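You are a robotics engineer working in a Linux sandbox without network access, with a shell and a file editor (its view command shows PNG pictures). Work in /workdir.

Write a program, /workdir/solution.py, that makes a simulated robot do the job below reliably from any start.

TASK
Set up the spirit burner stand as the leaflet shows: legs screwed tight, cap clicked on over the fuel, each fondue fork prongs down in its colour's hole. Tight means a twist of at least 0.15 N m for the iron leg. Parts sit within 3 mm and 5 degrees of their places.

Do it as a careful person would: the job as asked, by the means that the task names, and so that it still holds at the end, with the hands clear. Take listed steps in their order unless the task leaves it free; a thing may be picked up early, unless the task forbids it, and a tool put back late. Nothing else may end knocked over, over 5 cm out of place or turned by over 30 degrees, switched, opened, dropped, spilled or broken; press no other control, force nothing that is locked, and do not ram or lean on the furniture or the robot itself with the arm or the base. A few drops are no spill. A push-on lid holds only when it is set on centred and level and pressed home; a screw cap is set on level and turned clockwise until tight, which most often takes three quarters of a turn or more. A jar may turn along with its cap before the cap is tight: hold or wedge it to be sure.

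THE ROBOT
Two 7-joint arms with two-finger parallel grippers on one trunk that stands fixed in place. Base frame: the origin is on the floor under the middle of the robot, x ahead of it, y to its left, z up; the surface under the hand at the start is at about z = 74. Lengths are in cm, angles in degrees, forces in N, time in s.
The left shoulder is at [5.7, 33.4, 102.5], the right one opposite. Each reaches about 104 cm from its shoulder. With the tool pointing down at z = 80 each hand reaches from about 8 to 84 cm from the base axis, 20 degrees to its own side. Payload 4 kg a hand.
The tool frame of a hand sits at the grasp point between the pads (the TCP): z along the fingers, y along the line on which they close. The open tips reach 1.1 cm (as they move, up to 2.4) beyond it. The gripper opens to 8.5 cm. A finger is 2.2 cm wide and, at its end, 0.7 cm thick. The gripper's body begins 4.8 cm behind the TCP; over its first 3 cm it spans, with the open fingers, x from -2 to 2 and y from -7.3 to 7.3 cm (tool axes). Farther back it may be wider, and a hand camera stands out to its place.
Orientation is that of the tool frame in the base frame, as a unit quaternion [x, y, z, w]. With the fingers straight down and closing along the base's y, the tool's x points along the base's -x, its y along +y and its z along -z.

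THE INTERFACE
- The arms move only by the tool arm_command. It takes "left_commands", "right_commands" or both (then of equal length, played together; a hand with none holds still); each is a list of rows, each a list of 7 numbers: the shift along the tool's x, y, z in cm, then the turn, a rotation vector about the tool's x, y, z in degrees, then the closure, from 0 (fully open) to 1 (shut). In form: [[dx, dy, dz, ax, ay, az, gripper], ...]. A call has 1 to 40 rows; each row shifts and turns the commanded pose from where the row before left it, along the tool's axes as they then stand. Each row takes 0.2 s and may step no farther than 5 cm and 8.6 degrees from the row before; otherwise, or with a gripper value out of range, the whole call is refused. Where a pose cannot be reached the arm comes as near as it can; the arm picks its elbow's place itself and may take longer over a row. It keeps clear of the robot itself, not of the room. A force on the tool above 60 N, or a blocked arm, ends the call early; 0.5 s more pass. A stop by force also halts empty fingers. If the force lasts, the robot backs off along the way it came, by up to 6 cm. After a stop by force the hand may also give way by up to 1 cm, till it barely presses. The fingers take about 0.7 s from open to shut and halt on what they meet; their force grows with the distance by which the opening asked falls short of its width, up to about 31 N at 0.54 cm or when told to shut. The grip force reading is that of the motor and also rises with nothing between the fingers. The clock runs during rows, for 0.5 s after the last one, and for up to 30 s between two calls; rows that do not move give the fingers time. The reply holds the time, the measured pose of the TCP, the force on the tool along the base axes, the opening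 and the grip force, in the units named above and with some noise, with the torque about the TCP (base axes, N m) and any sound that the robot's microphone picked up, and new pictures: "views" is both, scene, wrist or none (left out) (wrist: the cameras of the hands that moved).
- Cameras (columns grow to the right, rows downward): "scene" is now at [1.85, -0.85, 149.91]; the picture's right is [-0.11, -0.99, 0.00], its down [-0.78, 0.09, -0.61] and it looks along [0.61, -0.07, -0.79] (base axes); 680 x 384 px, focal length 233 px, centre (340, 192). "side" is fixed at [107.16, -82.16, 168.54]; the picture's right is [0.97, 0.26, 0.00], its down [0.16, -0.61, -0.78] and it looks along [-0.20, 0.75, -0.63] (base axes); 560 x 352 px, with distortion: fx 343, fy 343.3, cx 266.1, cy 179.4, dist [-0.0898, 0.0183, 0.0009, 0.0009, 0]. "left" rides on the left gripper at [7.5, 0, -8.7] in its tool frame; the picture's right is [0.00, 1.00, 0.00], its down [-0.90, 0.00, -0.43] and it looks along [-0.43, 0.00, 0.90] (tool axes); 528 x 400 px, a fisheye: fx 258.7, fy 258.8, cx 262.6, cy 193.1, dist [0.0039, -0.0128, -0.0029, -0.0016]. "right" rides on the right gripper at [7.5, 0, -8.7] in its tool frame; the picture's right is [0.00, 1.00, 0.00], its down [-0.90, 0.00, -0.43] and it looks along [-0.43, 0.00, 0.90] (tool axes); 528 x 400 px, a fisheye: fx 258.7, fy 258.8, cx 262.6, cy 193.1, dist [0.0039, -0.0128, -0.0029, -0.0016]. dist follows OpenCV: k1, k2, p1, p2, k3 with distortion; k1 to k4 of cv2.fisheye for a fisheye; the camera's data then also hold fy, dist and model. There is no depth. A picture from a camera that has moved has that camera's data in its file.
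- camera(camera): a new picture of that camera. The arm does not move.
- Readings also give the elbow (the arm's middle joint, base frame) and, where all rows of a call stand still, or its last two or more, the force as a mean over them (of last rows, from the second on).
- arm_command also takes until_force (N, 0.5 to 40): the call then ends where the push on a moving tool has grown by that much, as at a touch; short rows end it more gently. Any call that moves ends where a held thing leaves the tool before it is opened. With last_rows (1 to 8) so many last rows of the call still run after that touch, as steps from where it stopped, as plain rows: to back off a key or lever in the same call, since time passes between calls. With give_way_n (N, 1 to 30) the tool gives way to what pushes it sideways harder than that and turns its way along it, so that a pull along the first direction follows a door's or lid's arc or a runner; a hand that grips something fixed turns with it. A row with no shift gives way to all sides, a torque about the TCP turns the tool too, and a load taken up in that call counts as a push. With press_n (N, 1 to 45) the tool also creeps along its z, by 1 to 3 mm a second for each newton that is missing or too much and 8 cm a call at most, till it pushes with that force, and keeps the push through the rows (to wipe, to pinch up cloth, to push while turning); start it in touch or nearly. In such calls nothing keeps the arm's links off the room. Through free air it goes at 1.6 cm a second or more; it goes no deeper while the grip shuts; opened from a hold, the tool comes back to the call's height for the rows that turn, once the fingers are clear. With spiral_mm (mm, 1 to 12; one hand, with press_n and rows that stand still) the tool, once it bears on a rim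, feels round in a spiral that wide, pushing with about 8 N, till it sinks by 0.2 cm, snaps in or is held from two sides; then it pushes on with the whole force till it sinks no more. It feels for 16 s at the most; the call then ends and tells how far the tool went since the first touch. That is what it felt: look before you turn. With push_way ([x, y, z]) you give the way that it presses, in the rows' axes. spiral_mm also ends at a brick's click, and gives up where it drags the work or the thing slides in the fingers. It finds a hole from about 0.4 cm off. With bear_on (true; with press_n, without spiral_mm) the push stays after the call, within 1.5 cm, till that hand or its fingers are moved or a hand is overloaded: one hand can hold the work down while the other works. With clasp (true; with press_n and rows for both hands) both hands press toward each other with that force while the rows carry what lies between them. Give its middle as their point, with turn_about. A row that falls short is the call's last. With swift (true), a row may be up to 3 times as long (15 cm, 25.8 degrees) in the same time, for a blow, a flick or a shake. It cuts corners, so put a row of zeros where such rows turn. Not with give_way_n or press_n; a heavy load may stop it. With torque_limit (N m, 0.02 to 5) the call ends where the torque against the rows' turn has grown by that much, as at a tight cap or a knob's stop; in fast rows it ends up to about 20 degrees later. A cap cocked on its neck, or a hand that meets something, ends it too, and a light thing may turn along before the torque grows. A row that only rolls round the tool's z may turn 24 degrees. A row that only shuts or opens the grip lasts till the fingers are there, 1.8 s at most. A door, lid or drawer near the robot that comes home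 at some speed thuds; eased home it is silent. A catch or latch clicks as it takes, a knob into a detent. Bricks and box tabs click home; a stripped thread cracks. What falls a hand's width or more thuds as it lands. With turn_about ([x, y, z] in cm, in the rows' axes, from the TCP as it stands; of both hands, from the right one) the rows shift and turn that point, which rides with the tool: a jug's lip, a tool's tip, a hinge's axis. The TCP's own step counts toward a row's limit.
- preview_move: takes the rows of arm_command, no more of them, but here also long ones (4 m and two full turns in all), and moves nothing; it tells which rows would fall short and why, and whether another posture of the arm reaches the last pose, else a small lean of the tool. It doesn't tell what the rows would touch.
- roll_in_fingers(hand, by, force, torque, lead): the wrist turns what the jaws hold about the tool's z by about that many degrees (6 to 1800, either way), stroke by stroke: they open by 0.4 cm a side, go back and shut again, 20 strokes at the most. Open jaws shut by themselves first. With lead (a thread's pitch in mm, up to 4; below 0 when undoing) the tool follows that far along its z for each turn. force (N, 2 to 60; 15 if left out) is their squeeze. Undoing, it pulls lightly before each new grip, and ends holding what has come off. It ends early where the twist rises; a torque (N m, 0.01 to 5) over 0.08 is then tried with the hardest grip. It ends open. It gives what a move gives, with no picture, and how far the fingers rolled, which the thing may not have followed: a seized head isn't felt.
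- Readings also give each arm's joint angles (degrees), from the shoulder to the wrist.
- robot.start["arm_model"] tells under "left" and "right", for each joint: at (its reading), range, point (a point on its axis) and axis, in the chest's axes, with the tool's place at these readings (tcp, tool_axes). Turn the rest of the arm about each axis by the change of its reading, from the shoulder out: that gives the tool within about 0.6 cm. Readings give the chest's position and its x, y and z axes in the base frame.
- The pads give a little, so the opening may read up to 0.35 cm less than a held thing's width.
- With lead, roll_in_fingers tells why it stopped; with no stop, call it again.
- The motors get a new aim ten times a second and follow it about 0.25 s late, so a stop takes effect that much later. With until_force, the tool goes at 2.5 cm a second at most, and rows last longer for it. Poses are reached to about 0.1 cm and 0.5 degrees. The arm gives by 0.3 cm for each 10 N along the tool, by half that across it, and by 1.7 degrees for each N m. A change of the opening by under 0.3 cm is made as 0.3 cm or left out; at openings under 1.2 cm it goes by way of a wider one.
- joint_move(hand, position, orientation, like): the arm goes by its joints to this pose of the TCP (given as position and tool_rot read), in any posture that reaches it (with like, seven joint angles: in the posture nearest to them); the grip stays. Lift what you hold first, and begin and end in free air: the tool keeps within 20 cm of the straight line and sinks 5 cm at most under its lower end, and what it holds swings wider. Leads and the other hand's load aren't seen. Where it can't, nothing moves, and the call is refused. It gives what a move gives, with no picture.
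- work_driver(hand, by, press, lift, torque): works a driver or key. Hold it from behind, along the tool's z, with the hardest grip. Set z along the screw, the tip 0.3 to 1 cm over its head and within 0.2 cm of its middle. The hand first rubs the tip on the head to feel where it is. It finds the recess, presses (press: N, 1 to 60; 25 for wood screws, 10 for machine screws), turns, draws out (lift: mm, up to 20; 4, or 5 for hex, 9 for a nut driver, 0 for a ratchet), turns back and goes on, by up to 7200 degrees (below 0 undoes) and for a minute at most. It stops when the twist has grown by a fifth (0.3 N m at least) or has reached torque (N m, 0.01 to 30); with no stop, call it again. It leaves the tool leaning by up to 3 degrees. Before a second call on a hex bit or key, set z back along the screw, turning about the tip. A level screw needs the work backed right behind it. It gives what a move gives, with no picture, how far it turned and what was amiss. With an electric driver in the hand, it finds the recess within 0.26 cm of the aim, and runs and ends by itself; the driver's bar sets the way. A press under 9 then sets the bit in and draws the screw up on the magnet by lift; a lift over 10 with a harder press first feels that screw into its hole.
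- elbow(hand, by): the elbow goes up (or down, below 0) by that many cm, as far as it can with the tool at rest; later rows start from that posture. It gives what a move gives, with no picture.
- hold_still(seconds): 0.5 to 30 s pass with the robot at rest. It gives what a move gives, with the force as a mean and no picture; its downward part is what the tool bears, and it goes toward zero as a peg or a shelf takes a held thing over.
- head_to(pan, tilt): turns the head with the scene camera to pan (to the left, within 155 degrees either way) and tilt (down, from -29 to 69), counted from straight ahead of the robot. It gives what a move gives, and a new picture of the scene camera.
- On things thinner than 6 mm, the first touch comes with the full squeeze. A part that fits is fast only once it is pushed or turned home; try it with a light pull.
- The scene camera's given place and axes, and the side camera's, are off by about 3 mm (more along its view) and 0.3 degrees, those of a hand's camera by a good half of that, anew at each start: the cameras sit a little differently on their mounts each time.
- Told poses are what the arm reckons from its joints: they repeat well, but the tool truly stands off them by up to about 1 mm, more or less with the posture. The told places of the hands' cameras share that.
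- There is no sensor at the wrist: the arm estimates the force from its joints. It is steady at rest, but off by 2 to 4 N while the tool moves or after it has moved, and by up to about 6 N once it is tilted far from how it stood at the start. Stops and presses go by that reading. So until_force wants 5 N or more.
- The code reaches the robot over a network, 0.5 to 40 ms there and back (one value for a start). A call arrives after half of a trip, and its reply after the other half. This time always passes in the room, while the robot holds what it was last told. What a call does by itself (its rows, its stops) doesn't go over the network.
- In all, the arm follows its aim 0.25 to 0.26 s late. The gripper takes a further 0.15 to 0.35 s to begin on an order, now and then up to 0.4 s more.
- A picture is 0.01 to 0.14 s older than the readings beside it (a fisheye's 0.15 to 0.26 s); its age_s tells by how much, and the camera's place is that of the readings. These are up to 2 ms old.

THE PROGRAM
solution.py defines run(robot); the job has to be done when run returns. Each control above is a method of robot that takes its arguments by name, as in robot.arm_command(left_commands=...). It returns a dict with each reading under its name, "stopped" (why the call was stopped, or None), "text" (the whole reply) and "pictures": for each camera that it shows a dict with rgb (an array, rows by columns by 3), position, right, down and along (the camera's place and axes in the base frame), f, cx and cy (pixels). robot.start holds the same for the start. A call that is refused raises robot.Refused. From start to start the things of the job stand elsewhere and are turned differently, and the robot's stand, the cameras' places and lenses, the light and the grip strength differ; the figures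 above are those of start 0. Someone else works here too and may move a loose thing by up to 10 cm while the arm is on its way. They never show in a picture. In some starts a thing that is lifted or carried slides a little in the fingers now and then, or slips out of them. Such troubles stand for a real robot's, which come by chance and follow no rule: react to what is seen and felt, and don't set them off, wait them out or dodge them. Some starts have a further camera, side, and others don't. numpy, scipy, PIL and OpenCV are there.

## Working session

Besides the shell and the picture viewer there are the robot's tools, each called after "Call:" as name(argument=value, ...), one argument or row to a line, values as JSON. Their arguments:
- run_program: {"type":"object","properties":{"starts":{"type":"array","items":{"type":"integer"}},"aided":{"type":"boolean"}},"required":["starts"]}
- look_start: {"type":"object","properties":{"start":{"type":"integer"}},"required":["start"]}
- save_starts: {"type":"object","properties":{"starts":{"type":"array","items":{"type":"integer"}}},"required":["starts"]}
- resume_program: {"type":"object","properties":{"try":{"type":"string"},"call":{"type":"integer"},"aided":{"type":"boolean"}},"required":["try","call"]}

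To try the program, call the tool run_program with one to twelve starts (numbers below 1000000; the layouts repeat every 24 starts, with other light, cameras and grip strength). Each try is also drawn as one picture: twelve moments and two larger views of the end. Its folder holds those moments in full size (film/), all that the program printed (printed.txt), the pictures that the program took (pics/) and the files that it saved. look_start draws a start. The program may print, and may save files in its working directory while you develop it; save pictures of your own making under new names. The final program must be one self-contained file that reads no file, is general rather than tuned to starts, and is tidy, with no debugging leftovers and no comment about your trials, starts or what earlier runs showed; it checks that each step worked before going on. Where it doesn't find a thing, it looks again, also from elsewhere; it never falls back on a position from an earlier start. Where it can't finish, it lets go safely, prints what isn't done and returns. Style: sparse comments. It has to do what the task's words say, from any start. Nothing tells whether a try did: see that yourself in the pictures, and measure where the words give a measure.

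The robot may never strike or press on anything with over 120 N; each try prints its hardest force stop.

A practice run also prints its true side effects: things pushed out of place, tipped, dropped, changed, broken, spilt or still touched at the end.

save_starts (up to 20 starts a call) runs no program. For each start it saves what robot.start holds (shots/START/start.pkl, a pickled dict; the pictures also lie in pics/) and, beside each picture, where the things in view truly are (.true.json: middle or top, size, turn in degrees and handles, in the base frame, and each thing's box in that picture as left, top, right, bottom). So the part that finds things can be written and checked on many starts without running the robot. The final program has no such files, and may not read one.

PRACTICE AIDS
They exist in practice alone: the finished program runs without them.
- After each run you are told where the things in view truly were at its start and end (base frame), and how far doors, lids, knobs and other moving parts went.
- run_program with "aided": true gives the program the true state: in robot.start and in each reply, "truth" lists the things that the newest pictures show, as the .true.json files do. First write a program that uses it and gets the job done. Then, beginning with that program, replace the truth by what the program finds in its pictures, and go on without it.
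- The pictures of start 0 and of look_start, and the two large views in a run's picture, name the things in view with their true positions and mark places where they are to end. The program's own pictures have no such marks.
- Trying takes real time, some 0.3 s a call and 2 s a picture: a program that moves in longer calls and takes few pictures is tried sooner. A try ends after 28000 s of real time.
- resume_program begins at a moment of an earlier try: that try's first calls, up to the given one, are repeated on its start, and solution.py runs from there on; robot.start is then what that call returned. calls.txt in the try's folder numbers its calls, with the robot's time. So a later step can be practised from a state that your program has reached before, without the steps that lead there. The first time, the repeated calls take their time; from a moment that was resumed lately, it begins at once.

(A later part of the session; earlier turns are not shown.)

```bash
cd /workdir && cat src/l_job.py src/z_run.py
```

```text
class Step:
    """A part and its place on the anchor.

    It is lowered from rise, can first meet something at entry and is in when under leeway, all above that place.
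    """

    def __init__(self, part, anchor, place, rise, entry, leeway, finish=None):
        self.part, self.anchor, self.place, self.finish = part, anchor, place, finish
        self.rise, self.entry, self.leeway = rise, entry, leeway

    def goal(self):
        return Goal(self.part.places(self.anchor.pose @ self.place), self.rise, isinstance(self.part, Leg))


class Job:
    def __init__(self, robot):
        self.link, self.world = Link(robot), World()
        self.arms = left, right = [Arm(hand, self.link, self.world) for hand in HANDS]
        left.other, right.other = right, left
        self.sight, self.chooser = Sight(self.world, self.arms), Chooser(self.world, self.arms)
        self.finder = Finder(self.link, self.world, self.arms, self.sight, self.chooser)
        self.handler = Handler(self.world, self.sight, self.chooser)
        world, board = self.world, self.world.board
        self.steps = [Step(world.cup, board, flat(2 * UP), 9, 0.7, 0.4),
                      Step(world.tin, world.cup, flat(0.4 * UP), 9, 2.0, 1.1),
                      Step(world.cap, world.cup, flat(1.4 * UP), 9, 1.8, 0.6, self.click),
                      *(Step(leg, board, flat(stud), 5.5, 0.8, 0.66, self.screw) for leg, stud in zip(world.legs, Board.studs)),
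                      Step(world.ring, board, flat(10.5 * UP), 4.5, 0.9, 0.45),
                      Step(world.pot, world.ring, flat(0.82 * UP), 4.5, 0.8, 0.4),
                      *(Step(fork, board, flat(Board.holes[fork.colour] - 5 * UP), 8, 5, 2.0) for fork in world.forks)]

    def run(self):
        tasks = [("look over the table", self.begin),
                 *((f"fit the {step.part.name}", lambda step=step: self.fit(step)) for step in self.steps)]
        for number, (name, task) in enumerate(tasks):
            if not self.insist(task):
                print("Not done:", "; ".join(name for name, _ in tasks[number:]))
                break
        self.insist(self.stand_clear)

    def insist(self, task, attempts=7):
        for _ in range(attempts):
            try:
                task()
                return True
            except Failed as trouble:
                print(f"{self.link.readings['clock']:.0f} s: {trouble}")
                self.recover()
        return False

    def recover(self):
        for arm in self.arms:
            try:
                if arm.load:
                    self.handler.put_aside(arm)
                elif not arm.is_parked:
                    arm.grip(min(arm.opening + 1.5, 8.5))
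                    arm.line(arm.pose.back(5), 1.5, until_force=12)
            except Failed as trouble:
                print(trouble)

    def stand_clear(self):
        for arm in self.arms:
            arm.park()

    def begin(self):
        for arm in self.arms:
            if not arm.is_parked:
                arm.line(Pose(at_height(arm.pose.p, 107), arm.pose.R))
                arm.look()
        view = self.finder.head_view()
        for arm in self.arms:
            arm.look()
        self.sight.find_table(view)

    def fetch_board(self):
        """Slides the board nearer if a hand could not turn a leg on every stud."""
        world, chooser = self.world, self.chooser
        for _ in range(8):
            self.finder.find(world.board)
            if chooser.stretch(world.board.pose) < 72.2 or all(leg.home for leg in world.legs):
                return
            shift, in_the_way = chooser.board_shift()
            if not in_the_way:
                self.handler.drag(chooser.drag(shift))
                continue
            part = in_the_way[0]
            plan = chooser.staging(part, part.laid, False, keep_out=chooser.board_sweep(shift))
            if not plan:
                raise Failed(f"the {part.name} cannot be moved out of the board's way")
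            self.handler.move(part, plan)
        raise Failed("the board does not come within reach")

    def way_to(self, step):
        """A transfer that takes the part to its place, after moving it to where that can be done."""
        part, chooser = step.part, self.chooser
        for _ in range(4):
            self.finder.find(part)
            goal, is_leg = step.goal(), isinstance(part, Leg)
            lies = is_leg and part.pose.z[2] < 0.7
            plan = None if lies else chooser.transfer(part, goal, True)
            if plan:
                return plan
            plan = chooser.staging(part, part.stood if is_leg else part.laid, lies, goal)
            plan = plan or lies and chooser.staging(part, part.laid, False)
            if not plan:
                break
            self.handler.move(part, plan)
        raise Failed(f"no way is found to bring the {part.name} to its place")

    def fit(self, step):
        part, world, handler = step.part, self.world, self.handler
        self.finder.refresh()
        self.fetch_board()
        if part is world.pot:
            step.place = flat(step.place.p, world.board.pose.yaw + 230 - world.ring.pose.yaw)
        plan = self.way_to(step)
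        arm, place = plan.arm, step.anchor.pose.inverse() @ plan.goal
        handler.pick(part, plan)
        arm.travel(plan.above_goal, plan.way)
        self.link.sounds.clear()
        self.insert(arm, step, place)
        if step.finish:
            step.finish(arm)
        handler.let_go(arm)
        self.verify(arm, step, place)

    def insert(self, arm, step, place):
        part, handler = step.part, self.handler
        for _ in range(3):
            self.aim(arm, step, place)
            goal = step.anchor.pose @ place
            height = handler.lower(arm, goal, step.entry)
            if height < step.leeway:
                return
            if height < step.entry + 0.5 and not isinstance(part, Fork):
                held = handler.feel(arm)
                if part.pose.p[2] - goal.p[2] < step.leeway + 0.25 * held:
                    return
            arm.line(arm.pose + (goal.p[2] + step.rise - part.pose.p[2]) * UP)
        raise Failed(f"the {part.name} does not go into its place")

    def aim(self, arm, step, place):
        """Measures the held part and its place, from above it and again from close over it."""
        world, part, views = self.world, step.part, []
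        for height in (None, step.entry + 1.0):
            if height is not None:
                self.handler.bring_to(arm, step.anchor.pose @ place + height * UP)
            view = arm.look()
            self.handler.check_load(arm, view)
            for solid in part.solids:
                view.hide(part.pose @ solid.skin())
            views.append(view)
            if not self.follow(world.board, views, [part]):
                world.board.sure = False
                if not self.sight.locate(world.board, view):
                    raise Failed("the board is not where it was")
                views = [view]
            if step.anchor is not world.board:
                self.follow(step.anchor, views, [part, world.tin])

    def follow(self, thing, views, skip=()):
        """Corrects the pose of a thing that should not have moved much; false if it is plainly not there."""
        turning = 1.0 if thing.symmetry > 1 else 0.0
        fit = self.sight.fit(thing, views, thing.pose, [0.3, 0.3, 0, 0, 0, turning], (10, *NARROW), skip=skip)
        if fit.score > 0.5:
            self.world.put(thing, fit.pose)
        return fit.score > 0.5 or fit.count < 40

    def verify(self, arm, step, place):
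        """Checks by sight that the part has stayed in its place."""
        part, world, used = step.part, self.world, []
        view = arm.look()
        for _ in range(3):
            part.pose = step.anchor.pose @ place
            if self.follow(world.board, [view]):
                goal = part.pose = step.anchor.pose @ place
                if self.sight.locate(part, view, 0) and norm(part.pose.p - goal.p) < part.tolerance:
                    part.pose = goal if isinstance(part, (Leg, Ring)) else part.pose
                    part.home = world.board.pose.inverse() @ part.pose
                    world.cup.filled = world.tin.home is not None
                    return
            used.append(view.pose.p)
            arm, joints = self.chooser.viewpoint(part, used)
            if arm is None:
                break
            view = self.finder.view_from(arm, joints)
        part.sure = world.board.sure = False
        raise Failed(f"the {part.name} is not seen in its place")

    def click(self, arm):
        for force in (32, 42):
            if "snap" not in " ".join(self.link.sounds):
                arm.rows(np.zeros((8, 6)), press_n=force)
        if "snap" not in " ".join(self.link.sounds):
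            raise Failed("the cap does not click")
        arm.line(arm.pose + 0.05 * UP)

    def screw(self, arm):
        for _ in range(5):
            reply = arm.call("roll_in_fingers", hand=arm.hand, by=1800, force=25, torque=0.22, lead=0.8)
            if "rose to the torque" in reply["text"]:
                return
        raise Failed("the leg does not get tight")


def run(robot):
    Job(robot).run()
```

```bash
cd /workdir && cat src/k_handler.py
```

```text
class Handler:
    """Picks parts up, carries them and sets them down."""

    def __init__(self, world, sight, chooser):
        self.world, self.sight, self.chooser = world, sight, chooser

    def reach_for(self, part, plan):
        """Brings the open fingers around the part, looking on the way."""
        arm = plan.arm
        arm.other.park()
        arm.grip(plan.hold.gape)
        arm.travel(plan.above_part)
        planned, jaws = part.pose @ plan.grip, hand_spheres(plan.hold.gape)
        for distance in (3.5, 0.0, None):
            if not self.sight.locate(part, arm.look(), 0 if distance is None else 13) and distance is not None:
                part.sure = False
                raise Failed(f"the {part.name} is not where it was")
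            tool = part.pose @ plan.grip
            room = arm.planner.hand_room(tool.p[None], tool.R[None], jaws, self.chooser.skipped(part))[0][0]
            if norm(tool.p - planned.p) > 0.4 + 0.4 * (distance or 0) or norm(tool.twist_to(planned)) > 8 or room < 0:
                raise Failed(f"the {part.name} has moved")
            planned = tool
            if distance is not None and arm.line(tool.back(distance), 0.8, until_force=9):
                part.sure = False
                raise Failed(f"the fingers met something at the {part.name}")
        arm.settle(planned)

    def grasp(self, part, plan):
        arm = plan.arm
        self.reach_for(part, plan)
        arm.grip(0)
        if abs(arm.opening - plan.hold.width) > 0.4 or arm.opening < 0.25:
            part.sure = False
            raise Failed(f"the fingers missed the {part.name}")

    def pick(self, part, plan):
        arm = plan.arm
        self.grasp(part, plan)
        arm.load = Load(part, plan.grip.inverse(), plan.hold)
        arm.line(arm.pose + LIFT * UP, 1.0)
        self.check_load(arm, arm.look())

    def check_load(self, arm, view):
        """Measures how the part lies in the fingers, where it slides mostly downward."""
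        load = arm.load
        part, before, across = load.part, view.tool @ load.in_tool, view.tool.R[:, 1]
        level = unit(np.cross(across, -UP))
        pads = Pose(view.tool.back(0.8 - finger_tip(arm.opening)).p, np.c_[level, across, np.cross(level, across)])
        fit = self.sight.fit(part, [view], before, part.steady, NARROW, pads)
        for drop in (0, 0.8, 1.6, -0.8, -1.6) if fit.score < 0.85 else ():
            slid = self.sight.fit(part, [view], before + drop * pads.z, part.sliding, WIDE, pads)
            fit = slid if slid.score > fit.score + 0.12 else fit
            if fit.score > 0.7:
                break
        if fit.score > 0.4:
            load.in_tool = view.tool.inverse() @ part.trued(fit.pose, view)
            part.pose = arm.pose @ load.in_tool
        return fit.score > 0.4

    def bring_to(self, arm, pose):
        """Moves the held part straight to this pose, stopping at a touch."""
        return arm.line(pose @ arm.load.in_tool.inverse(), 1.0, until_force=9)

    def lower(self, arm, pose, entry):
        """Lowers the held part till it bears on something; returns how far above the pose that is."""
        tool, above = pose @ arm.load.in_tool.inverse(), (entry + 0.3) * UP
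        if not (self.bring_to(arm, pose + above) or arm.settle(tool + above)):
            arm.line(tool + -0.6 * UP, 0.14, until_force=6)
        return arm.load.part.pose.p[2] - pose.p[2]

    def feel(self, arm):
        """Feels round for the seat; tells whether the part sank in or is held from two sides."""
        down = arm.pose.R.T @ -UP
        reply = arm.rows(np.zeros((8, 6)), press_n=7, spiral_mm=3, push_way=down.tolist())
        return "held from two sides" in reply["text"]

    def let_go(self, arm):
        load = arm.load
        arm.release(min(load.hold.width + load.part.play, load.hold.gape))
        arm.line(arm.pose.back(HOVER - 2), 1.5)

    def set_down(self, plan):
        arm, part = plan.arm, plan.arm.load.part
        arm.travel(plan.above_goal, plan.way)
        self.check_load(arm, arm.look())
        if self.lower(arm, plan.goal + plan.drop * UP, 0.3) > 0.8:
            raise Failed(f"the {part.name} met something on the way down")
        self.let_go(arm)
        part.pose = plan.goal
        part.sure = self.sight.locate(part, arm.look())

    def move(self, part, plan):
        """Takes the part to a place on the table."""
        self.pick(part, plan)
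        self.set_down(plan)

    def put_aside(self, arm):
        """Lays the held part on a free spot or, failing that, on whatever is under it."""
        part = arm.load.part
        arm.line(arm.pose + 5 * UP, 1.0, until_force=12)
        plan = self.chooser.way_down(arm)
        try:
            if plan:
                self.set_down(plan)
        finally:
            if arm.load:
                part.sure = False
                arm.line(Pose(at_height(arm.pose.p, TABLE), arm.pose.R), 0.4, until_force=6)
                self.let_go(arm)

    def drag(self, plan):
        arm, board = plan.arm, self.world.board
        shift = plan.goal.p - board.pose.p
        self.grasp(board, plan)
        start = arm.pose
        arm.line(start + shift, 0.5, until_force=25)
        self.world.put(board, board.pose + (arm.pose.p - start.p) * [1, 1, 0])
        arm.grip(plan.hold.gape)
        arm.line(arm.pose.back(HOVER), 1.5)
        board.sure = False
        self.sight.locate(board, arm.look())
```

```bash
cd /workdir && cat src/a_base.py src/g_arm.py src/h_sight.py
```

```text
"""Sets up the spirit burner stand: cup, fuel, cap, legs, pot ring, caquelon, forks."""
import copy
import itertools

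import cv2
import numpy as np
from scipy import ndimage
from scipy.sparse.csgraph import dijkstra
from scipy.spatial.transform import Rotation

X, Y, UP = np.eye(3)
DOWN = np.diag([-1.0, 1.0, -1.0])
HANDS = ("left", "right")
TABLE = 74.0


def vec(*values):
    return np.array(values, float)


def norm(v):
    return np.linalg.norm(v, axis=-1)


def unit(v):
    v = np.asarray(v, float)
    return v / np.maximum(norm(v), 1e-9)[..., None]


def turn(axis, degrees):
    return Rotation.from_rotvec(unit(axis) * np.radians(degrees)).as_matrix()


def heading(degrees):
    a = np.radians(degrees)
    return np.stack([np.cos(a), np.sin(a), 0 * a], -1)


def bearing(v):
    return np.degrees(np.arctan2(v[1], v[0]))


def wrap(degrees, period=360.0):
    return (degrees + period / 2) % period - period / 2


def between(a, b):
    return np.degrees(np.arccos(np.clip(unit(a) @ unit(b), -1, 1)))


def at_height(p, z):
    return vec(p[0], p[1], z)


def align(a, b):
    """The shortest turn that takes direction a to direction b."""
    axis = np.cross(a, b)
    return turn(axis if norm(axis) > 1e-9 else np.cross(a, [0.6, 0.8, 0.01]), between(a, b))


class Pose:
    def __init__(self, p, R=np.eye(3)):
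        self.p, self.R = np.array(p, float), np.array(R, float)

    def __matmul__(self, other):
        if isinstance(other, Pose):
            return Pose(self.p + self.R @ other.p, self.R @ other.R)
        return self.p + np.asarray(other, float) @ self.R.T

    def __add__(self, shift):
        return Pose(self.p + shift, self.R)

    def inverse(self):
        return Pose(-self.R.T @ self.p, self.R.T)

    def back(self, distance):
        return self + -distance * self.z

    def about(self, point, R):
        return Pose(point + R @ (self.p - point), R @ self.R)

    def twist_to(self, other):
        return Rotation.from_matrix(self.R.T @ other.R).as_rotvec(degrees=True)

    def toward(self, other, part):
        R = Rotation.from_rotvec(self.twist_to(other) * part, degrees=True).as_matrix()
        return Pose(self.p + (other.p - self.p) * part, self.R @ R)

    @property
    def z(self):
        return self.R[:, 2]

    @property
    def yaw(self):
        return bearing(self.R[:, 0])


def flat(p, yaw=0.0):
    return Pose(p, turn(UP, yaw))


def tool_axes(yaw, tilt=0.0):
    """Fingers down, the camera looking toward yaw; tilt swings the fingers that way too."""
    return turn(UP, yaw) @ turn(Y, -tilt) @ DOWN


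class Failed(Exception):
    pass




class Slipped(Failed):
    pass


class Link:
    """The robot, with its newest readings."""

    def __init__(self, robot):
        self.robot, self.readings, self.sounds = robot, dict(robot.start), []

    def call(self, control, **arguments):
        try:
            reply = getattr(self.robot, control)(**arguments)
        except self.robot.Refused as refusal:
            raise Failed(f"{control} was refused: {refusal}") from None
        self.readings.update(reply)
        if reply.get("heard"):
            self.sounds.append(str(reply["heard"]))
        return reply


GRIPPER_EDGES = np.concatenate([
    segment(np.multiply(a, mirror), np.multiply(b, mirror), np.multiply(out, mirror), DARK, norm(np.subtract(a, b)) / 5.5)
    for mirror in ((1, 1, 1), (1, -1, 1))
    for a, b, out in (((0.7, -4.26, 1.04), (-0.4, -4.26, 1.04), Y), ((-1.01, -4.26, 0.16), (-1.02, -4.26, -2.05), Y),
                      ((0.86, -5.48, -0.26), (0.78, -5.54, -1.92), -Y), ((1.27, -7.28, -4.52), (1.23, -7.09, -6.33), -Y),
                      ((1.93, -2.75, -5.18), (1.97, -2.27, -5.74), Y), ((1.92, -3.51, -6.04), (1.9, -2.88, -6.79), -Y),
                      ((-1.08, -6.04, -5.06), (-1.1, -5.87, -6.39), Y), ((1.36, -1.31, -5.07), (1.36, -0.79, -5.07), UP),
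                      ((1.35, -0.53, -5.12), (1.39, -0.13, -5.25), UP))])


class Arm:
    def __init__(self, hand, link, world):
        start = link.readings
        chest = Pose(start["chest position"], np.array(start["chest axes"]).T)
        self.hand, self.link, self.world = hand, link, world
        self.planner = Planner(hand, Kinematics(start["arm_model"][hand], chest), world)
        self.other, self.load = None, None
        self.closure = 1 - min(self.opening / 8.5, 1)
        self.mount, self.own_views = MOUNT, []
        self.rng = np.random.default_rng(1)

    def read(self, name):
        return np.array(self.link.readings[f"{self.hand}_{name}"], float)

    @property
    def pose(self):
        return Pose(self.read("position"), Rotation.from_quat(self.read("tool_rot")).as_matrix())

    @property
    def joints(self):
        return self.read("joint angles")

    @property
    def opening(self):
        return float(self.read("opening"))

    @property
    def is_parked(self):
        return joint_distance(self.joints, self.planner.parked) < 15

    def spheres(self, joints=None):
        points, radii, _, _ = self.planner.links((self.joints if joints is None else joints)[None])
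        return np.c_[points[0], radii]

    def call(self, control, **arguments):
        reply = self.link.call(control, **arguments)
        if self.load:
            part = self.load.part
            if self.opening < 0.6 * self.load.hold.width - 0.1:
                self.load, part.sure = None, False
                raise Slipped(f"the {part.name} slipped out of the fingers")
            part.pose = self.pose @ self.load.in_tool
        return reply

    def rows(self, rows, **options):
        rows = [[*map(float, row), float(self.closure)] for row in rows]
        for first in range(0, len(rows), 40):
            reply = self.call("arm_command", **{f"{self.hand}_commands": rows[first:first + 40]}, **options)
            if reply["stopped"]:
                break
        return reply

    def line(self, goal, step=2.0, **options):
        """Moves straight; tells whether it was stopped on the way."""
        start = self.pose
        twist, shift = start.twist_to(goal), goal.p - start.p
        count = int(max(norm(shift) / step, norm(twist) / 6)) + 1
        rows = [[*start.toward(goal, i / count).R.T @ shift / count, *twist / count] for i in range(count)]
        return bool(self.rows(rows, **options)["stopped"])

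    def settle(self, goal):
        """Works off what the last move left over; tells whether the tool bears on something."""
        free = self.read("force")
        for _ in range(4):
            if norm(goal.p - self.pose.p) < 0.025 and norm(self.pose.twist_to(goal)) < 0.15:
                break
            self.line(goal)
            if norm(self.read("force") - free) > 9:
                return True
        return False

    def grip(self, opening):
        self.closure = float(np.clip(1 - opening / 8.5, 0, 1))
        self.rows(np.zeros((2, 6)))

    def release(self, opening):
        self.load = None
        self.grip(opening)

    def travel(self, goal, planned=()):
        """Goes to these joint angles by a free way; where a swing fails, by another."""
        for attempt in range(4):
            if joint_distance(self.joints, goal) < 0.3:
                return
            way = Roadmap(self.planner, self.joints, goal, self.opening, self.load, self.other.spheres()).route(self.rng, planned)
            planned = ()
            if not way:
                raise Failed(f"the {self.hand} arm finds no free way")
            try:
                for stop in way:
                    for q in np.linspace(self.joints, stop, attempt + 2)[1:]:
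                        self.swing(q)
                return
            except Failed as trouble:
                if isinstance(trouble, Slipped) or attempt == 3:
                    raise

    def swing(self, q):
        pose = self.planner.pose(q)
        reply = self.call("joint_move", hand=self.hand, position=pose.p.tolist(), like=q.tolist(),
                          orientation=Rotation.from_matrix(pose.R).as_quat().tolist())
        if reply["stopped"]:
            raise Failed(f"the {self.hand} arm was stopped: {reply['stopped']}")

    def park(self):
        if not self.is_parked:
            self.travel(self.planner.parked)

    def look(self):
        self.call("hold_still", seconds=0.5)
        picture = self.call("camera", camera=self.hand)["pictures"][self.hand]
        if self.opening > 8.45 and len(self.own_views) < 8:
            self.calibrate(picture)
        return View(picture, self.mount, self.opening)

    def calibrate(self, picture):
        """Finds how the camera sits on the hand from the open gripper's outline."""
        view = View(picture)
        view.pose = MOUNT
        self.own_views.append(view)
        slack = [0.25, 0.25, 0.3, 0.2, 0.2, 0.2]
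        fit = Fit(self.own_views, lambda eye: GRIPPER_EDGES, HERE, slack, (18, 10, 5, 3, 2), HERE)
        if fit.score > 0.5:
            self.mount = fit.pose.inverse() @ MOUNT


BALL = unit(box_edges([-1, -1, -1], [1, 1, 1], 3))
WIDE, NARROW = (20, 12, 7, 4, 2.5), (6, 3.5, 2.5, 2)


class Sight:
    """Keeps the world's poses in line with the pictures."""

    def __init__(self, world, arms=()):
        self.world, self.arms = world, arms

    def painted(self, view, skip=()):
        """The view's paints, with the arms and the things not skipped blanked out."""
        view = copy.copy(view)
        view.free = view.free.copy()
        for arm in self.arms:
            if view.tool is None or norm(arm.pose.p - view.tool.p) > 5:
                for *centre, radius in arm.spheres():
                    if (centre - view.pose.p) @ view.pose.z > radius + 3:
                        view.hide(centre + radius * BALL, 1)
        for thing in self.world.known(skip):
            self.blank(view, thing)
        points = lattice(np.arange(28, 92, 1.5), np.arange(-57, 58, 1.5), [TABLE])
        points = points[self.world.room(points[:, None], 0.0, [self.world.leaflet]) > 1]
        pixels = view.project(points)
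        near = view.sees(pixels) & (norm(points - view.pose.p) < 1.6 * (view.pose.p[2] - TABLE))
        colours = view.sample(view.rgb, pixels)[near]
        return Painted(view, np.median(colours if len(colours) > 20 else view.rgb[view.free > 0], 0))

    def blank(self, view, thing):
        solids = {self.world.board: [Board.block], self.world.rest: []}.get(thing, thing.solids)
        if thing is self.world.leaflet:
            solids = [Leaflet.sheet, Solid([-19.5, -21, 0], [0, 21, 0.3])]
        for solid in solids:
            points = thing.pose @ solid.skin()
            points = points[unit(points - view.pose.p) @ view.pose.z > 0.25]
            if len(points) > 2:
                view.hide(points, 0)

    def matches(self, thing, painted, low, high, count, least):
        view, found = painted.view, [match for look in thing.looks for match in painted.search(look, low, high, count)]
        poses = [level for score, pose in sorted(found, key=lambda match: -match[0]) if score > least
                 for level in self.levels(thing, thing.turned_right(pose, view), view.pose.p)]
        twins = [other for other in self.world.known([thing]) if type(other) is type(thing) is Leg]
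        return [pose for pose in poses if not any(leg.is_at(pose) for leg in twins)]

    def levels(self, thing, pose, eye):
        """A pose found as if on the table, raised along the line of sight where it may lie on something."""
        sight = eye - pose @ thing.pivot
        for base in (self.world.board, self.world.rest):
            if base.pose is not None and isinstance(thing, Part):
                plate = base.solids[0]
                raised = pose + sight * 2 * plate.half[2] / sight[2]
                overlap = [(plate.half - np.abs((base.pose @ plate.frame).inverse() @ level @ thing.skin))[:, :2].min(1).max()
                           for level in (pose, raised)]
                if max(overlap) > 0:
                    return [raised] if min(overlap) > 2 else [pose, raised]
        return [pose]

    def find_table(self, view):
        """Bounds the table top by the stretch in which most is wood, along x and along y."""
        world, painted = self.world, self.painted(view)
        xs, ys = (np.arange(world.low[i], world.high[i]) for i in (0, 1))
        wood = view.sample(painted.map("wood"), view.project(lattice(xs, ys, [TABLE]))).reshape(len(ys), len(xs))
        for i, places, share in ((0, xs, wood[np.abs(ys) < 45].mean(0)), (1, ys, wood[:, np.abs(xs - 60) < 30].mean(1))):
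            total = np.cumsum(share - 0.3)
            last = np.argmax(total - np.minimum.accumulate(total))
            world.low[i], world.high[i] = places[np.argmin(total[:last + 1])], places[last]

    def survey(self, view, wanted=None, least=0.55):
        """Looks for the loose things in a wide view; those that are not where they were become unsure."""
        world = self.world
        order = [world.leaflet, world.board, world.pot, world.ring, world.rest, *world.forks,
                 world.cup, world.tin, world.cap, *world.legs]
        loose = [thing for thing in order if thing.home is None and thing in (wanted or order)]
        painted = self.painted(view, loose)
        for thing in sorted(loose, key=lambda thing: not thing.sure):
            if thing.pose is not None and painted.near(thing.look_for(thing.pose), thing.pose) > 0.42:
                self.blank(painted.view, thing)
                continue
            high = np.minimum(world.high - 2, [thing.farthest, 90])
            poses = [pose for pose in self.matches(thing, painted, world.low + 2, high, 4, least)
                     if not any(thing.alike(pose, other) for other in thing.refuted)]
            if thing.sure:
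                thing.sure, thing.hints = False, poses[:2]
            elif poses:
                world.put(thing, poses[0])
                self.blank(painted.view, thing)

    def fit(self, thing, views, pose, slack, reaches, frame=None, skip=()):
        return Fit(views, thing.outline, pose, slack, reaches, frame or Pose(pose @ thing.pivot),
                   lambda points, eye: self.world.in_sight(points, eye, [thing, *skip]))

    def refined(self, thing, view, pose, slack, reaches):
        fit = self.fit(thing, [view], pose, slack, reaches)
        known = thing.sure and thing.is_at(fit.pose)
        pose = thing.turned_right(fit.pose, view) if isinstance(thing, Ring) and not known else fit.pose
        return self.fit(thing, [view], pose, slack, NARROW)

    def askew(self, thing, view, pose):
        """Fits of a part that may lie aslant on something beside the pose."""
        if not isinstance(thing, Part) or self.world.room((pose @ thing.skin)[None], 0.0, [thing])[0] > 1.5:
            return []
        point, slack = pose @ thing.pivot, thing.slack + [0, 0, 0.7, 6, 6, 0]
        ray = unit(view.pose.p - point) / unit(view.pose.p - point)[2]
        starts = [pose.about(point, turn(heading(way), tilt)) + ray * rise
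                  for way, tilt in ((0, 0), *((way, 14) for way in range(0, 360, 60))) for rise in (-1, 0, 1)]
        fits = [self.refined(thing, view, start, slack, WIDE[1:]) for start in starts]
        return [fit for fit in fits if (fit.pose @ thing.skin)[:, 2].min() > TABLE - 0.4]

    def locate(self, thing, view, reach=13):
        """Finds a thing near its known place in a hand's view; tells whether it did."""
        def best_of(fits):
            return max(fits, key=lambda fit: fit.score * min(1, fit.count / 40))

        best = self.refined(thing, view, thing.pose, thing.slack, NARROW if thing.sure else WIDE)
        starts = [thing.pose]
        if best.score < (0.7 if thing.sure else 0.9) and reach:
            middle = (thing.pose @ thing.pivot)[:2]
            starts = self.matches(thing, self.painted(view, [thing]), middle - reach, middle + reach, 1, 0.3)[:4] or starts
            best = best_of([best, *(self.refined(thing, view, pose, thing.slack, WIDE) for pose in starts)])
        if best.score < 0.5 and not thing.sure:
            best = best_of([best, *(self.refined(thing, view, thing.pose + shift, thing.slack, WIDE[1:])
                                    for shift in 1.2 * heading(np.arange(0, 360, 60)))])
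        if best.score < 0.7 and reach:
            aslant = best_of([best, *self.askew(thing, view, best.pose if best.score > 0.5 else starts[0])])
            best = aslant if aslant.score > max(best.score + 0.15, 0.65) else best
        self.last = best
        if best.score < 0.5:
            return False
        self.world.put(thing, thing.nearest(best.pose))
        thing.sure = True
        return True
```

```bash
cd /workdir && cat src/e_parts.py
```

```text
BLUISH, REDDISH, ORANGE = vec(-1, 0, 1), vec(1, -1.25, 0), vec(1, -0.5, -1)
TINTS = {"red": vec(0.6, -1, 0), "yellow": vec(0.3, 0.4, -1), "green": vec(-1, 1, 0), "blue": vec(-1, 0, 1)}


def lying(p, yaw):
    return Pose(p, turn(UP, yaw) @ turn(Y, 90))


def pinch(point, yaw, tilt, width, floor):
    """The tool pose whose fingers close over the point and reach down to the floor height."""
    lean = np.sin(np.radians(tilt))
    tips = at_height(point, floor + 1.1 * abs(lean)) + 0.9 * lean * heading(yaw)
    return Pose(tips, tool_axes(yaw, tilt)).back(finger_tip(width))


class Hold:
    """Grips, in a part's frame, on a place of this width; the fingers open to gape around it."""

    def __init__(self, pose, width, gape, grasps):
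        self.width, self.gape = width, gape
        self.grips = [pose.inverse() @ tool for tool, _ in grasps]
        self.costs = np.array([cost for _, cost in grasps])


class Thing:
    """Something on the table. Its origin is the middle of its foot; symmetry is a turn that leaves it the same."""
    solids, looks, outline, farthest, symmetry = (), (), None, 100, 360
    pivot, slant, slack = vec(0, 0, 0), 8, vec(0.8, 0.8, 0, 0, 0, 6)

    def __init__(self, name):
        self.name, self.pose, self.home = name, None, None
        self.sure, self.hints, self.refuted = False, [], []
        self.skin = np.concatenate([solid.skin() for solid in self.solids])
        self.middle = (self.skin.min(0) + self.skin.max(0)) / 2
        self.radius = norm(self.skin - self.middle).max()

    @property
    def centre(self):
        return self.pose @ self.middle

    def look_for(self, pose):
        return min(self.looks, key=lambda look: abs(look.stance.z[2] - pose.z[2]))

    def alike(self, a, b):
        """Whether two roughly found poses agree."""
        look = self.look_for(a)
        pivot, level = look.stance.inverse() @ look.pivot, look.stance.R[0]
        turned = wrap(bearing(a.R @ level) - bearing(b.R @ level), look.period)
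        return norm(a @ pivot - b @ pivot) < 3 and abs(turned) < 20 and abs(a.z[2] - b.z[2]) < 0.5

    def is_at(self, pose):
        return self.pose is not None and self.alike(pose, self.pose)

    def turned_right(self, pose, view):
        return pose

    def nearest(self, pose):
        """The same upright place, turned as near to the known pose as the symmetry allows."""
        if min(pose.z[2], self.pose.z[2]) < 0.7:
            return pose
        return pose @ flat([0, 0, 0], self.symmetry * round(wrap(self.pose.yaw - pose.yaw) / self.symmetry))

    def holds(self, pose, fine):
        """A fine hold is one that serves to fit the part, any other only to move it."""
        pose = self.levelled(pose)
        return [Hold(pose, self.width, self.gape, self.grasps(pose, fine))]

    def levelled(self, pose):
        return pose.about(pose @ self.pivot, align(pose.z, UP if pose.z[2] > 0.7 else pose.z * [1, 1, 0]))


class Board(Thing):
    """Its origin lies under the burner's seat, its x points to the fork block."""
    plate = Solid([-9.93, -9.45, 0], [17.45, 9.45, 2], bevel=0.15)
    block = Solid([12.5, -8.2, 2], [16.5, 8.2, 7])
    seat = drum(3.05, 2, 2.7)
    studs = 6.4 * heading(vec(90, 210, 330)) + 2 * UP
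    solids = (plate, block, seat, *(drum(0.235, 2, 2.8, stud[:2]) for stud in studs))
    holes = {colour: vec(14.5, 4 * i - 6, 7.05) for i, colour in enumerate(TINTS)}
    width, gape, play, pivot = 6.1, 8.4, 2.0, vec(5, 0, 2)
    discs = [patch(colour, around(0.8, 7, 6, hole[:2])) for colour, hole in holes.items()]
    border = [patch("cork", lattice([-9.1, -5, 0, 5], [-8.6, 8.6], [2])),
              patch("wood", np.r_[lattice([-9, -4, 1, 6], [-11.8, 11.8], [1]), lattice([-12.3], [-8, 0, 8], [1])])]
    looks = [Look([patch("cork", np.r_[around(4.5, 2), around(8.3, 2, 20)])], discs[2:] + border, turn=5, step=1.0),
             Look(discs[:1], discs[1:] + 3 * border[:1] + border[1:], pivot=holes["red"], turn=6)]

    def outline(self, eye):
        low = [self.plate.outline(eye, DARK, 1.0), self.seat.outline(eye, (DARK, BLUISH)),
               wall(circle(2.58, 2.7, (DARK, BLUISH), count=48, inward=True), 0.7, eye),
               *(stud.outline(eye, (BRIGHT, BLUISH)) for stud in self.solids[3:])]
        discs = [circle(1.35, 7.05, TINTS[colour], hole[:2], 24) for colour, hole in self.holes.items()]
        holes = [circle(0.47, 7.05, DARK, hole[:2], 12) for hole in self.holes.values()]
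        return np.concatenate([unhidden(np.concatenate(low), eye, [self.block]), *discs, *holes])

    def grasps(self, pose, fine):
        return [(pinch(pose.p, yaw, tilt, self.width, pose.p[2] + 2.1), abs(tilt) / 30)
                for yaw in range(0, 360, 15) for tilt in (0, 12, -12, 24, -24, 36, -36)]


class Leaflet(Thing):
    """Its origin is the middle of the sheet's lower edge, its x points to the reader."""
    sheet = Solid([-0.6, -21, 0], [0.2, 21, 29.9], R=turn(Y, -27))
    solids = (sheet, Solid([-19.5, -21, 0], [-7, 21, 12]), Solid([-7, -21, 0], [0, 21, 0.6]))
    farthest = 112
    across, lean = np.linspace(-20, 20, 7), turn(Y, -27).T
    looks = [Look([patch("grey", around(3, 0, 6, (-9.5, 0)))],
                  [patch("grey", lattice([0], across, [1, 4, 10, 16]) @ lean, X),
                   patch("grey", lattice([0], across, [22, 28.5]) @ lean, X),
                   patch("ground", lattice([1.5, 3.5], across, [0])),
                   patch("ground", lattice([0], [-22.5, 22.5], [1, 3, 5]) @ lean)], pivot=(-9.5, 0, 0), turn=8, step=2.5),
             Look([patch("grey", around(5, 0, 8, (-9.5, 0)))],
                  [patch("grey", lattice([-18.5, -12, -5], across, [0.3]), -X),
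                   patch("ground", lattice([-20.5, 5], across, [0])),
                   patch("ground", lattice([-18, -13, -8], [-22.5, 22.5], [0]))], pivot=(-9.5, 0, 0), turn=8, step=2.5)]


class Rest(Thing):
    solids = (Solid([-8.5, -8.5, 0], [8.5, 8.5, 1.55]),)
    looks = [Look([patch("pine", np.r_[around(3, 0.6, 8), around(6, 0.6)])],
                  [patch("pine", lattice([-7, -3.5, 0, 3.5, 7], [-8, -4.2, 0, 4.2, 8], [0.6])),
                   patch("wood", np.r_[lattice([-10, 10], [-8, -4.2, 0, 4.2, 8], [0.3]),
                                       lattice([-8, -4, 0, 4, 8], [-10, 10], [0.3])])], period=90, step=1.0)]


class Part(Thing):
    """A thing to be fitted. Steady and sliding say how far it may shift and turn between the fingers."""
    symmetry, play, tolerance = 0.1, 1.6, 0.4
    steady, sliding = vec(0.015, 0.05, 0.1, 0.2, 0.15, 0.2), vec(0.15, 0.1, 0.8, 0.5, 8, 0.5)

    def laid(self, spot):
        """The poses in which it may be put down at a spot on the table."""
        return self.stood(spot)

    def stood(self, spot):
        return [flat(spot, yaw) for yaw in range(0, 360, 30)]

    def trued(self, pose, view):
        return pose

    def places(self, goal):
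        return [goal @ flat([0, 0, 0], yaw) for yaw in range(0, 360, max(15, self.symmetry))]


class Round(Part):
    grip_floor, slant, slack = 0.3, 30, vec(0.8, 0.8, 0, 0, 0, 0)

    def grasps(self, pose, fine):
        tilts = (0, 12, -12) if fine else (0, 12, -12, 24, -24, 36, -36, 45, -45)
        floor = pose.p[2] + (self.grip_floor if fine else 0.3)
        return [(pinch(pose.p, yaw, tilt, self.width, floor), abs(tilt) / (8 if fine else 30))
                for yaw in range(0, 360, 15) for tilt in tilts]


class Cup(Round):
    solids = (drum(2.5, 0, 2.35),)
    width, gape, grip_floor, pivot = 4.9, 7.2, 0.95, 2 * UP
    looks = [Look([patch("copper", np.r_[around(2, 2.4), around(1, 2.4, 6)]), patch("ground", around(4.3, 1.2, 16))])]

    def outline(self, eye):
        tones = (REDDISH, BRIGHT, DARK)
        rim = circle(2.5, 2.35, tones, count=48)
        return np.r_[self.solids[0].outline(eye, tones), rim[facing(rim, eye) > 0], circle(2.16, 2.35, tones, count=48)]


class Tin(Round):
    solids = (drum(2.05, 0, 2.8),)
    width, gape, grip_floor, pivot = 4.1, 6.4, 1.5, 2.8 * UP
    looks = [Look([patch("gel", np.r_[around(1.4, 2.8), around(0.6, 2.8, 4)]), patch("ground", around(4, 2, 16))])]

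    def outline(self, eye):
        return circle(1.85, 2.8, BLUISH, count=60)


class Cap(Round):
    solids = (drum(2.85, 0, 2.2),)
    width, gape, pivot = 5.7, 7.8, 2.2 * UP
    looks = [Look([patch("grey", around(2.3, 2.2, 16)), patch("hole", around(0.25, 2.2, 3)),
                   patch("ground", around(4.4, 1.4, 16))])]

    def outline(self, eye):
        tones = (BLUISH, BRIGHT, DARK)
        rim = circle(2.85, 2.2, tones, count=60)
        return np.r_[self.solids[0].outline(eye, tones), rim[facing(rim, eye) > 0],
                     wall(circle(0.755, 2.2, tones, count=24, inward=True), 0.27, eye)]


class Ring(Part):
    solids = (drum(7.8, 0, 0.82), drum(5.6, 0.82, 1.5))
    width, gape, symmetry = 4.05, 6.2, 120
    steady, sliding = vec(0.05, 0.1, 0.1, 1.5, 0.5, 0.5), vec(0.3, 0.15, 0.5, 6, 6, 3)
    holes = Board.studs - 1.18 * UP
    looks = [Look([patch("iron", np.r_[around(7.2, 1, 24), around(4.5, 1, 16)]), patch("ground", around(2.3, 0.5)),
                   patch("ground", around(9, 0.5, 24))], step=1.0)]

    def outline(self, eye):
        found = [self.solids[0].outline(eye, (DARK, BLUISH), 0.5),
                 wall(circle(3.75, 0.82, (DARK, BLUISH), count=48, inward=True), 0.82, eye)]
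        for hole in self.holes:
            rim, slope = circle(0.42, 0.82, (DARK, BLUISH), hole[:2], 20, True), (eye - hole) / (eye - hole)[2]
            found.append(wall(rim, 0.82, eye)[np.abs(rim[:, 6:8] @ slope[:2]) >= slope[:2] @ slope[:2]])
        return np.concatenate(found)

    def turned_right(self, pose, view):
        """The pose turned so that its holes lie where they show."""
        pixels = [view.project(pose @ around(radius, 0.6, 360)) for radius in (6.4, 5.75, 7.1)]
        hole, inner, outer = (view.sample(view.rgb, ring) for ring in pixels)
        odd = np.minimum(norm(hole - inner), norm(hole - outer)) * np.all([view.sees(ring) for ring in pixels], 0)
        odd = np.sqrt(ndimage.gaussian_filter1d(odd, 2, mode="wrap")).reshape(3, 120).sum(0)
        return pose @ flat([0, 0, 0], wrap(np.argmax(odd) - 90, 120))

    def grasps(self, pose, fine):
        """Across the flat, with one of the holes under the camera."""
        found = []
        for hole, side, off, tilt in itertools.product((90, 210, 330), (1, -1), (60, 45, 75, 30), (0, 12, -12, 24, -24)):
            way = pose.yaw + hole + side * off
            tool = pinch(pose.p + 5.78 * heading(way), way + 90 * side, tilt, self.width, pose.p[2] + 0.12)
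            found.append((tool, abs(tilt) / (8 if fine else 30) + abs(off - 60) / 40))
        return found


class Pot(Part):
    """Its x points along the handle."""
    solids = (drum(6.42, 0, 6.2), Solid([6, -1.2, 3.7], [13.4, 1.2, 6.8]))
    width, gape, symmetry, pivot = 0.48, 3.4, 360, 6 * UP
    steady, sliding = vec(0.05, 0.1, 0.1, 2, 0.5, 1), vec(0.3, 0.15, 0.6, 6, 8, 4)
    looks = [Look([patch("orange", around(6.17, 6.2, 24)), patch("cream", np.r_[around(5, 6.2), around(2.5, 6.2, 6)]),
                   patch("orange", around(6.3, 4, 24), around(1, -0.25, 24))],
                  [patch("orange", lattice([9, 10, 11, 12, 12.8], [-0.6, 0.6], [5.4]))], turn=8, step=0.8)]

    def outline(self, eye):
        root, end = vec(7.5, 0, 4.83), vec(12.8, 0, 5.5)
        aside = unit(np.cross(end - root, eye - root))
        handle = np.concatenate([segment(root + 0.98 * out, end + 1.19 * out, out, ORANGE, 0.3) for out in (aside, -aside)])
        rim = circle(6.4, 6.18, ORANGE, count=90)
        return np.r_[circle(5.92, 6.18, vec(-0.6, 0.5, 0.5), count=90), unhidden(handle, eye, self.solids[:1]),
                     rim[(facing(rim, eye) < -0.05) & (rim[:, 0] < 6)]]

    def grasps(self, pose, fine):
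        """On the rim, best with the handle in the camera's sight."""
        found = []
        for way, side, tilt in itertools.product(range(60, 301, 15), (1, -1), (0, 12, -12, 24, -24)):
            tool = pinch(pose @ (6.15 * heading(way)), pose.yaw + way + 90 * side, tilt, self.width, pose.p[2] + 3.8)
            found.append((tool, abs(tilt) / (10 if fine else 30) + (0 if 50 < side * wrap(way) < 125 else 1.5)))
        return found


class Leg(Part):
    solids = (drum(1.24, 0, 1.2), drum(0.56, 1.2, 5), drum(1.25, 5, 6.85), drum(0.7, 6.85, 8.5), drum(0.3, 8.5, 9.4))
    shape = Lathe((1.24, 0), (1.24, 0.95), (0.555, 1.57), (0.555, 4.98), (1.05, 4.98), (1.24, 5.2), (1.24, 6.6),
                  (1.0, 6.85), (0.555, 6.85), (0.7, 8.48), (0.31, 8.48), (0.31, 9.18), (0.1, 9.4))
    width, gape, pivot, slant = 2.48, 4.8, 4.7 * UP, 30
    looks = [Look([patch("brass", around(0.6, 5.95, 4))],
                  [patch("iron", lattice([0], [-0.7, 0, 0.7], [0.6])), patch("iron", lattice([0], [0], [2, 3, 4.1, 8])),
                   patch("ground", np.r_[lattice([0], [-2, 2], [2.6, 3.8, 9]), lattice([0], [0], [-1.8, 10.8])])],
                  lying([0, 0, TABLE + 1.25], 0), (0, 0, 5.95)),
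             Look([patch("brass", around(1, 6.4, 8)), patch("iron", around(0.8, 0.8, 6)),
                   patch("iron", lattice([0], [0], [2, 3, 4, 8, 8.7])), patch("ground", around(3.2, 0, 12))])]

    def outline(self, eye):
        edges, behind = self.shape.outline(eye, DARK)
        brass, on_brass = (np.abs(z - 5.92) < 0.95 for z in (edges[:, 2], behind))
        edges[brass, 9:] = np.tile([0.2, 0, -1], 3)
        return edges[(behind < 0) | on_brass & ~brass]

    def laid(self, spot):
        return [lying(spot + 1.25 * UP - 5 * heading(yaw), yaw) @ flat([0, 0, 0], roll)
                for yaw in range(0, 360, 30) for roll in (0, 24, -24)]

    def holds(self, pose, fine):
        """A lying leg can also be taken by its stem, with the hand leaning across it."""
        if fine or pose.z[2] > 0.7:
            return super().holds(pose, fine)
        pose = self.levelled(pose)
        stem, grasps = pose @ (3.3 * UP), []
        for roll, side in itertools.product((0, 14, -14, 21, -21, 27, -27, 31, -31), (0, 180)):
            beyond = (1.1 - 1.8 * abs(np.sin(np.radians(roll)))) / np.cos(np.radians(roll))
            tool = Pose(stem, turn(pose.z, roll) @ tool_axes(bearing(pose.z) + side))
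            grasps.append((tool.back(finger_tip(1.1) - beyond), 1 + (roll / 15) ** 2))
        return [*super().holds(pose, fine), Hold(pose, 1.1, 2.1, grasps)]

    def grasps(self, pose, fine):
        collar = pose @ (5.95 * UP)
        if pose.z[2] > 0.7:
            return [(Pose(collar, tool_axes(yaw, tilt)).back(1.4), abs(tilt) / 30)
                    for yaw in range(0, 360, 15) for tilt in ((0,) if fine else (0, 15, -15, 30, -30, 45, -45))]
        yaw, found = bearing(pose.z), []
        for tilt, side in itertools.product((45, 35, 25) if fine else range(-45, 46, 15), (0, 1)):
            tool = pinch(collar, yaw + 180 * side, tilt * (2 * side - 1), self.width, collar[2] - 1.1)
            found.append((tool, abs(tilt - 40 * fine) / 30))
        return found


class Fork(Part):
    """Its origin is between the points of the prongs, its z runs to the handle."""
    handle = Solid([-0.55, -0.55, 13], [0.55, 0.55, 22], bevel=0.1)
    solids = (handle, Solid([-0.2, -0.4, 0], [0.2, 0.4, 13]))
    width, gape, play, tolerance = 1.1, 3.0, 1.1, 2.5
    pivot, slack = 17.5 * UP, vec(0.8, 0.8, 0, 0, 0, 6)

    def __init__(self, colour):
        super().__init__(colour + " fork")
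        self.colour = colour
        self.looks = [Look([patch(colour, [0, 0, 17.5])],
                           [patch(colour, lattice([0], [0], np.linspace(13.4, 21.6, 9))),
                            patch("ground", np.r_[lattice([0], [-1.5, 1.5], [14, 17.5, 21]), lattice([0], [0], [23.2])])],
                           lying([0, 0, TABLE + 0.55], 0), self.pivot, 180, 6, 0.5)]

    def outline(self, eye):
        shaft = unhidden(wire(2.8 * UP, 12.6 * UP, 0.42, eye), eye, [self.handle])
        handle = self.handle.outline(eye, TINTS[self.colour], 0.25)
        ends = handle[np.abs(handle[:, 5]) < 0.5]
        return np.r_[handle, ends, ends, shaft]

    def turned_right(self, pose, view):
        """The lying pose, or its reverse about the handle if the shaft shows on the other side."""
        def shaft_seen(turned):
            trials = (pose.about(pose @ self.pivot, turn(UP, turned + off)) for off in range(-6, 7))
            return max(np.median(edge_profiles(view, wire(3 * UP, 12 * UP, 0.42, trial.inverse() @ view.pose.p),
                                               trial, 2)[3], 0).max() for trial in trials)

        return pose.about(pose @ self.pivot, turn(UP, max((0, 180), key=shaft_seen)))

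    def prongs(self, pose, view):
        """The point, in the fork's frame, where the middle of the prongs shows, and how plainly they show."""
        ys, zs = np.arange(-30, 31) * 0.025, np.arange(-120, 220) * 0.05
        pixels = view.project(pose @ lattice([0], ys, zs)).reshape(len(ys), len(zs), 2)
        strip = ndimage.gaussian_filter(view.sample(view.rgb, pixels), (1, 1.5, 0))

        def line(at, aside):
            left, middle, right = (strip[24 + at + k:37 + at + k] for k in (-aside, 0, aside))
            odd = np.minimum(norm(middle - left), norm(middle - right)) - norm(left - right) / 3
            return np.tanh(10 * np.maximum(odd, 0) / (middle.mean(2) + 25)) * view.sees(pixels)[24:37]

        pair, shaft = (ndimage.uniform_filter1d(shown, 51, axis=1, mode="constant")
                       for shown in (np.sqrt(line(-12, 9) * line(12, 9)) + line(-12, 9) + line(12, 9),
                                     np.max([line(at, 15) for at in (-4, 0, 4)], 0)))
        score = pair / 3 + 0.4 * (np.roll(shaft, -51, 1) - shaft)
        likely = score - 0.4 * np.tanh(((zs - 1.15) / 1.5) ** 2)
        near = np.exp(30 * (likely - likely.max()))
        i, j = ndimage.center_of_mass(near * (near > 0.1))
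        return vec(0, ys[24] + 0.025 * i, zs[0] + 0.05 * j), score[round(i), round(j)]

    def trued(self, pose, view):
        """The pose swung about the handle's front end so that the prongs lie where they show."""
        seen, plain = self.prongs(pose, view)
        if plain < 0.25 or not view.sees(view.project(pose @ [[0, 0, 0], [0, 0, 2.3]])).all():
            return pose
        front, eye = pose @ (13 * UP), view.pose.p
        ray = unit(pose @ seen - eye)
        reach = ray @ (front - eye)
        point = eye + ray * (reach + np.sqrt(max(11.85 ** 2 - norm(eye + reach * ray - front) ** 2, 0)))
        return pose.about(front, align(-pose.z, point - front))

    def laid(self, spot):
        return [lying(spot + 0.55 * UP - 13 * heading(yaw), yaw) for yaw in range(0, 360, 30)]

    def stood(self, spot):
        return []

    def grasps(self, pose, fine):
        """A fine one leans toward the prongs, so that they stay in the camera's sight."""
        point, yaw = pose @ (15.8 * UP), bearing(pose.z)
        if fine:
            floor = max(point[2] - 1.1, TABLE + 0.1)
            return [(pinch(point, yaw, -tilt, self.width, floor), abs(tilt - 45) / 15) for tilt in (50, 45, 40)]
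        return [(pinch(point, yaw + side, tilt, self.width, point[2] - 0.42), abs(tilt) / 30)
                for tilt in range(-45, 46, 15) for side in (0, 180)]


class World:
    def __init__(self):
        self.board, self.leaflet, self.rest = Board("board"), Leaflet("leaflet"), Rest("fork rest")
        self.cup, self.tin, self.cap = Cup("burner cup"), Tin("fuel tin"), Cap("burner cap")
        self.legs = [Leg(f"leg {number}") for number in (1, 2, 3)]
        self.ring, self.pot = Ring("pot ring"), Pot("caquelon")
        self.forks = [Fork(colour) for colour in Board.holes]
        self.parts = [self.cup, self.tin, self.cap, *self.legs, self.ring, self.pot, *self.forks]
        self.things = [self.board, self.leaflet, self.rest, *self.parts]
        self.low, self.high = vec(14, -90), vec(112, 90)

    def known(self, skip=()):
        return [thing for thing in self.things if thing.pose is not None and thing not in skip]

    def put(self, thing, pose):
        """Sets a thing's pose; the fitted parts go along with the board."""
        thing.pose = pose
        if thing.home is not None:
            thing.home = self.board.pose.inverse() @ pose
        for part in self.parts:
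            if thing is self.board and part.home is not None:
                part.pose = pose @ part.home

    def room(self, points, radii, skip=(), most=4.0):
        """The gap between each set of spheres and the things, up to most."""
        shape = points.shape[:-1]
        points, radii = points.reshape(-1, 3), np.broadcast_to(radii, shape).ravel()
        gap = np.full(len(points), most)
        low = np.flatnonzero(points[:, 2] - radii < TABLE + 28 + most)
        points, radii = points[low], radii[low]
        for thing in self.known(skip):
            near = np.flatnonzero(((points - thing.centre) ** 2).sum(1) < (thing.radius + radii + most) ** 2)
            for solid in set(thing.solids) - set(skip) if len(near) else ():
                gap[low[near]] = np.minimum(gap[low[near]], solid.distance(thing.pose, points[near]) - radii[near])
        return gap.reshape(shape).min(-1)

    def in_sight(self, points, eye, skip=()):
        seen = np.ones(len(points), bool)
        for thing in self.known([self.rest, *skip]):
            for solid in thing.solids:
                seen &= ~solid.crossing(thing.pose, points, eye)[0]
        return seen
```

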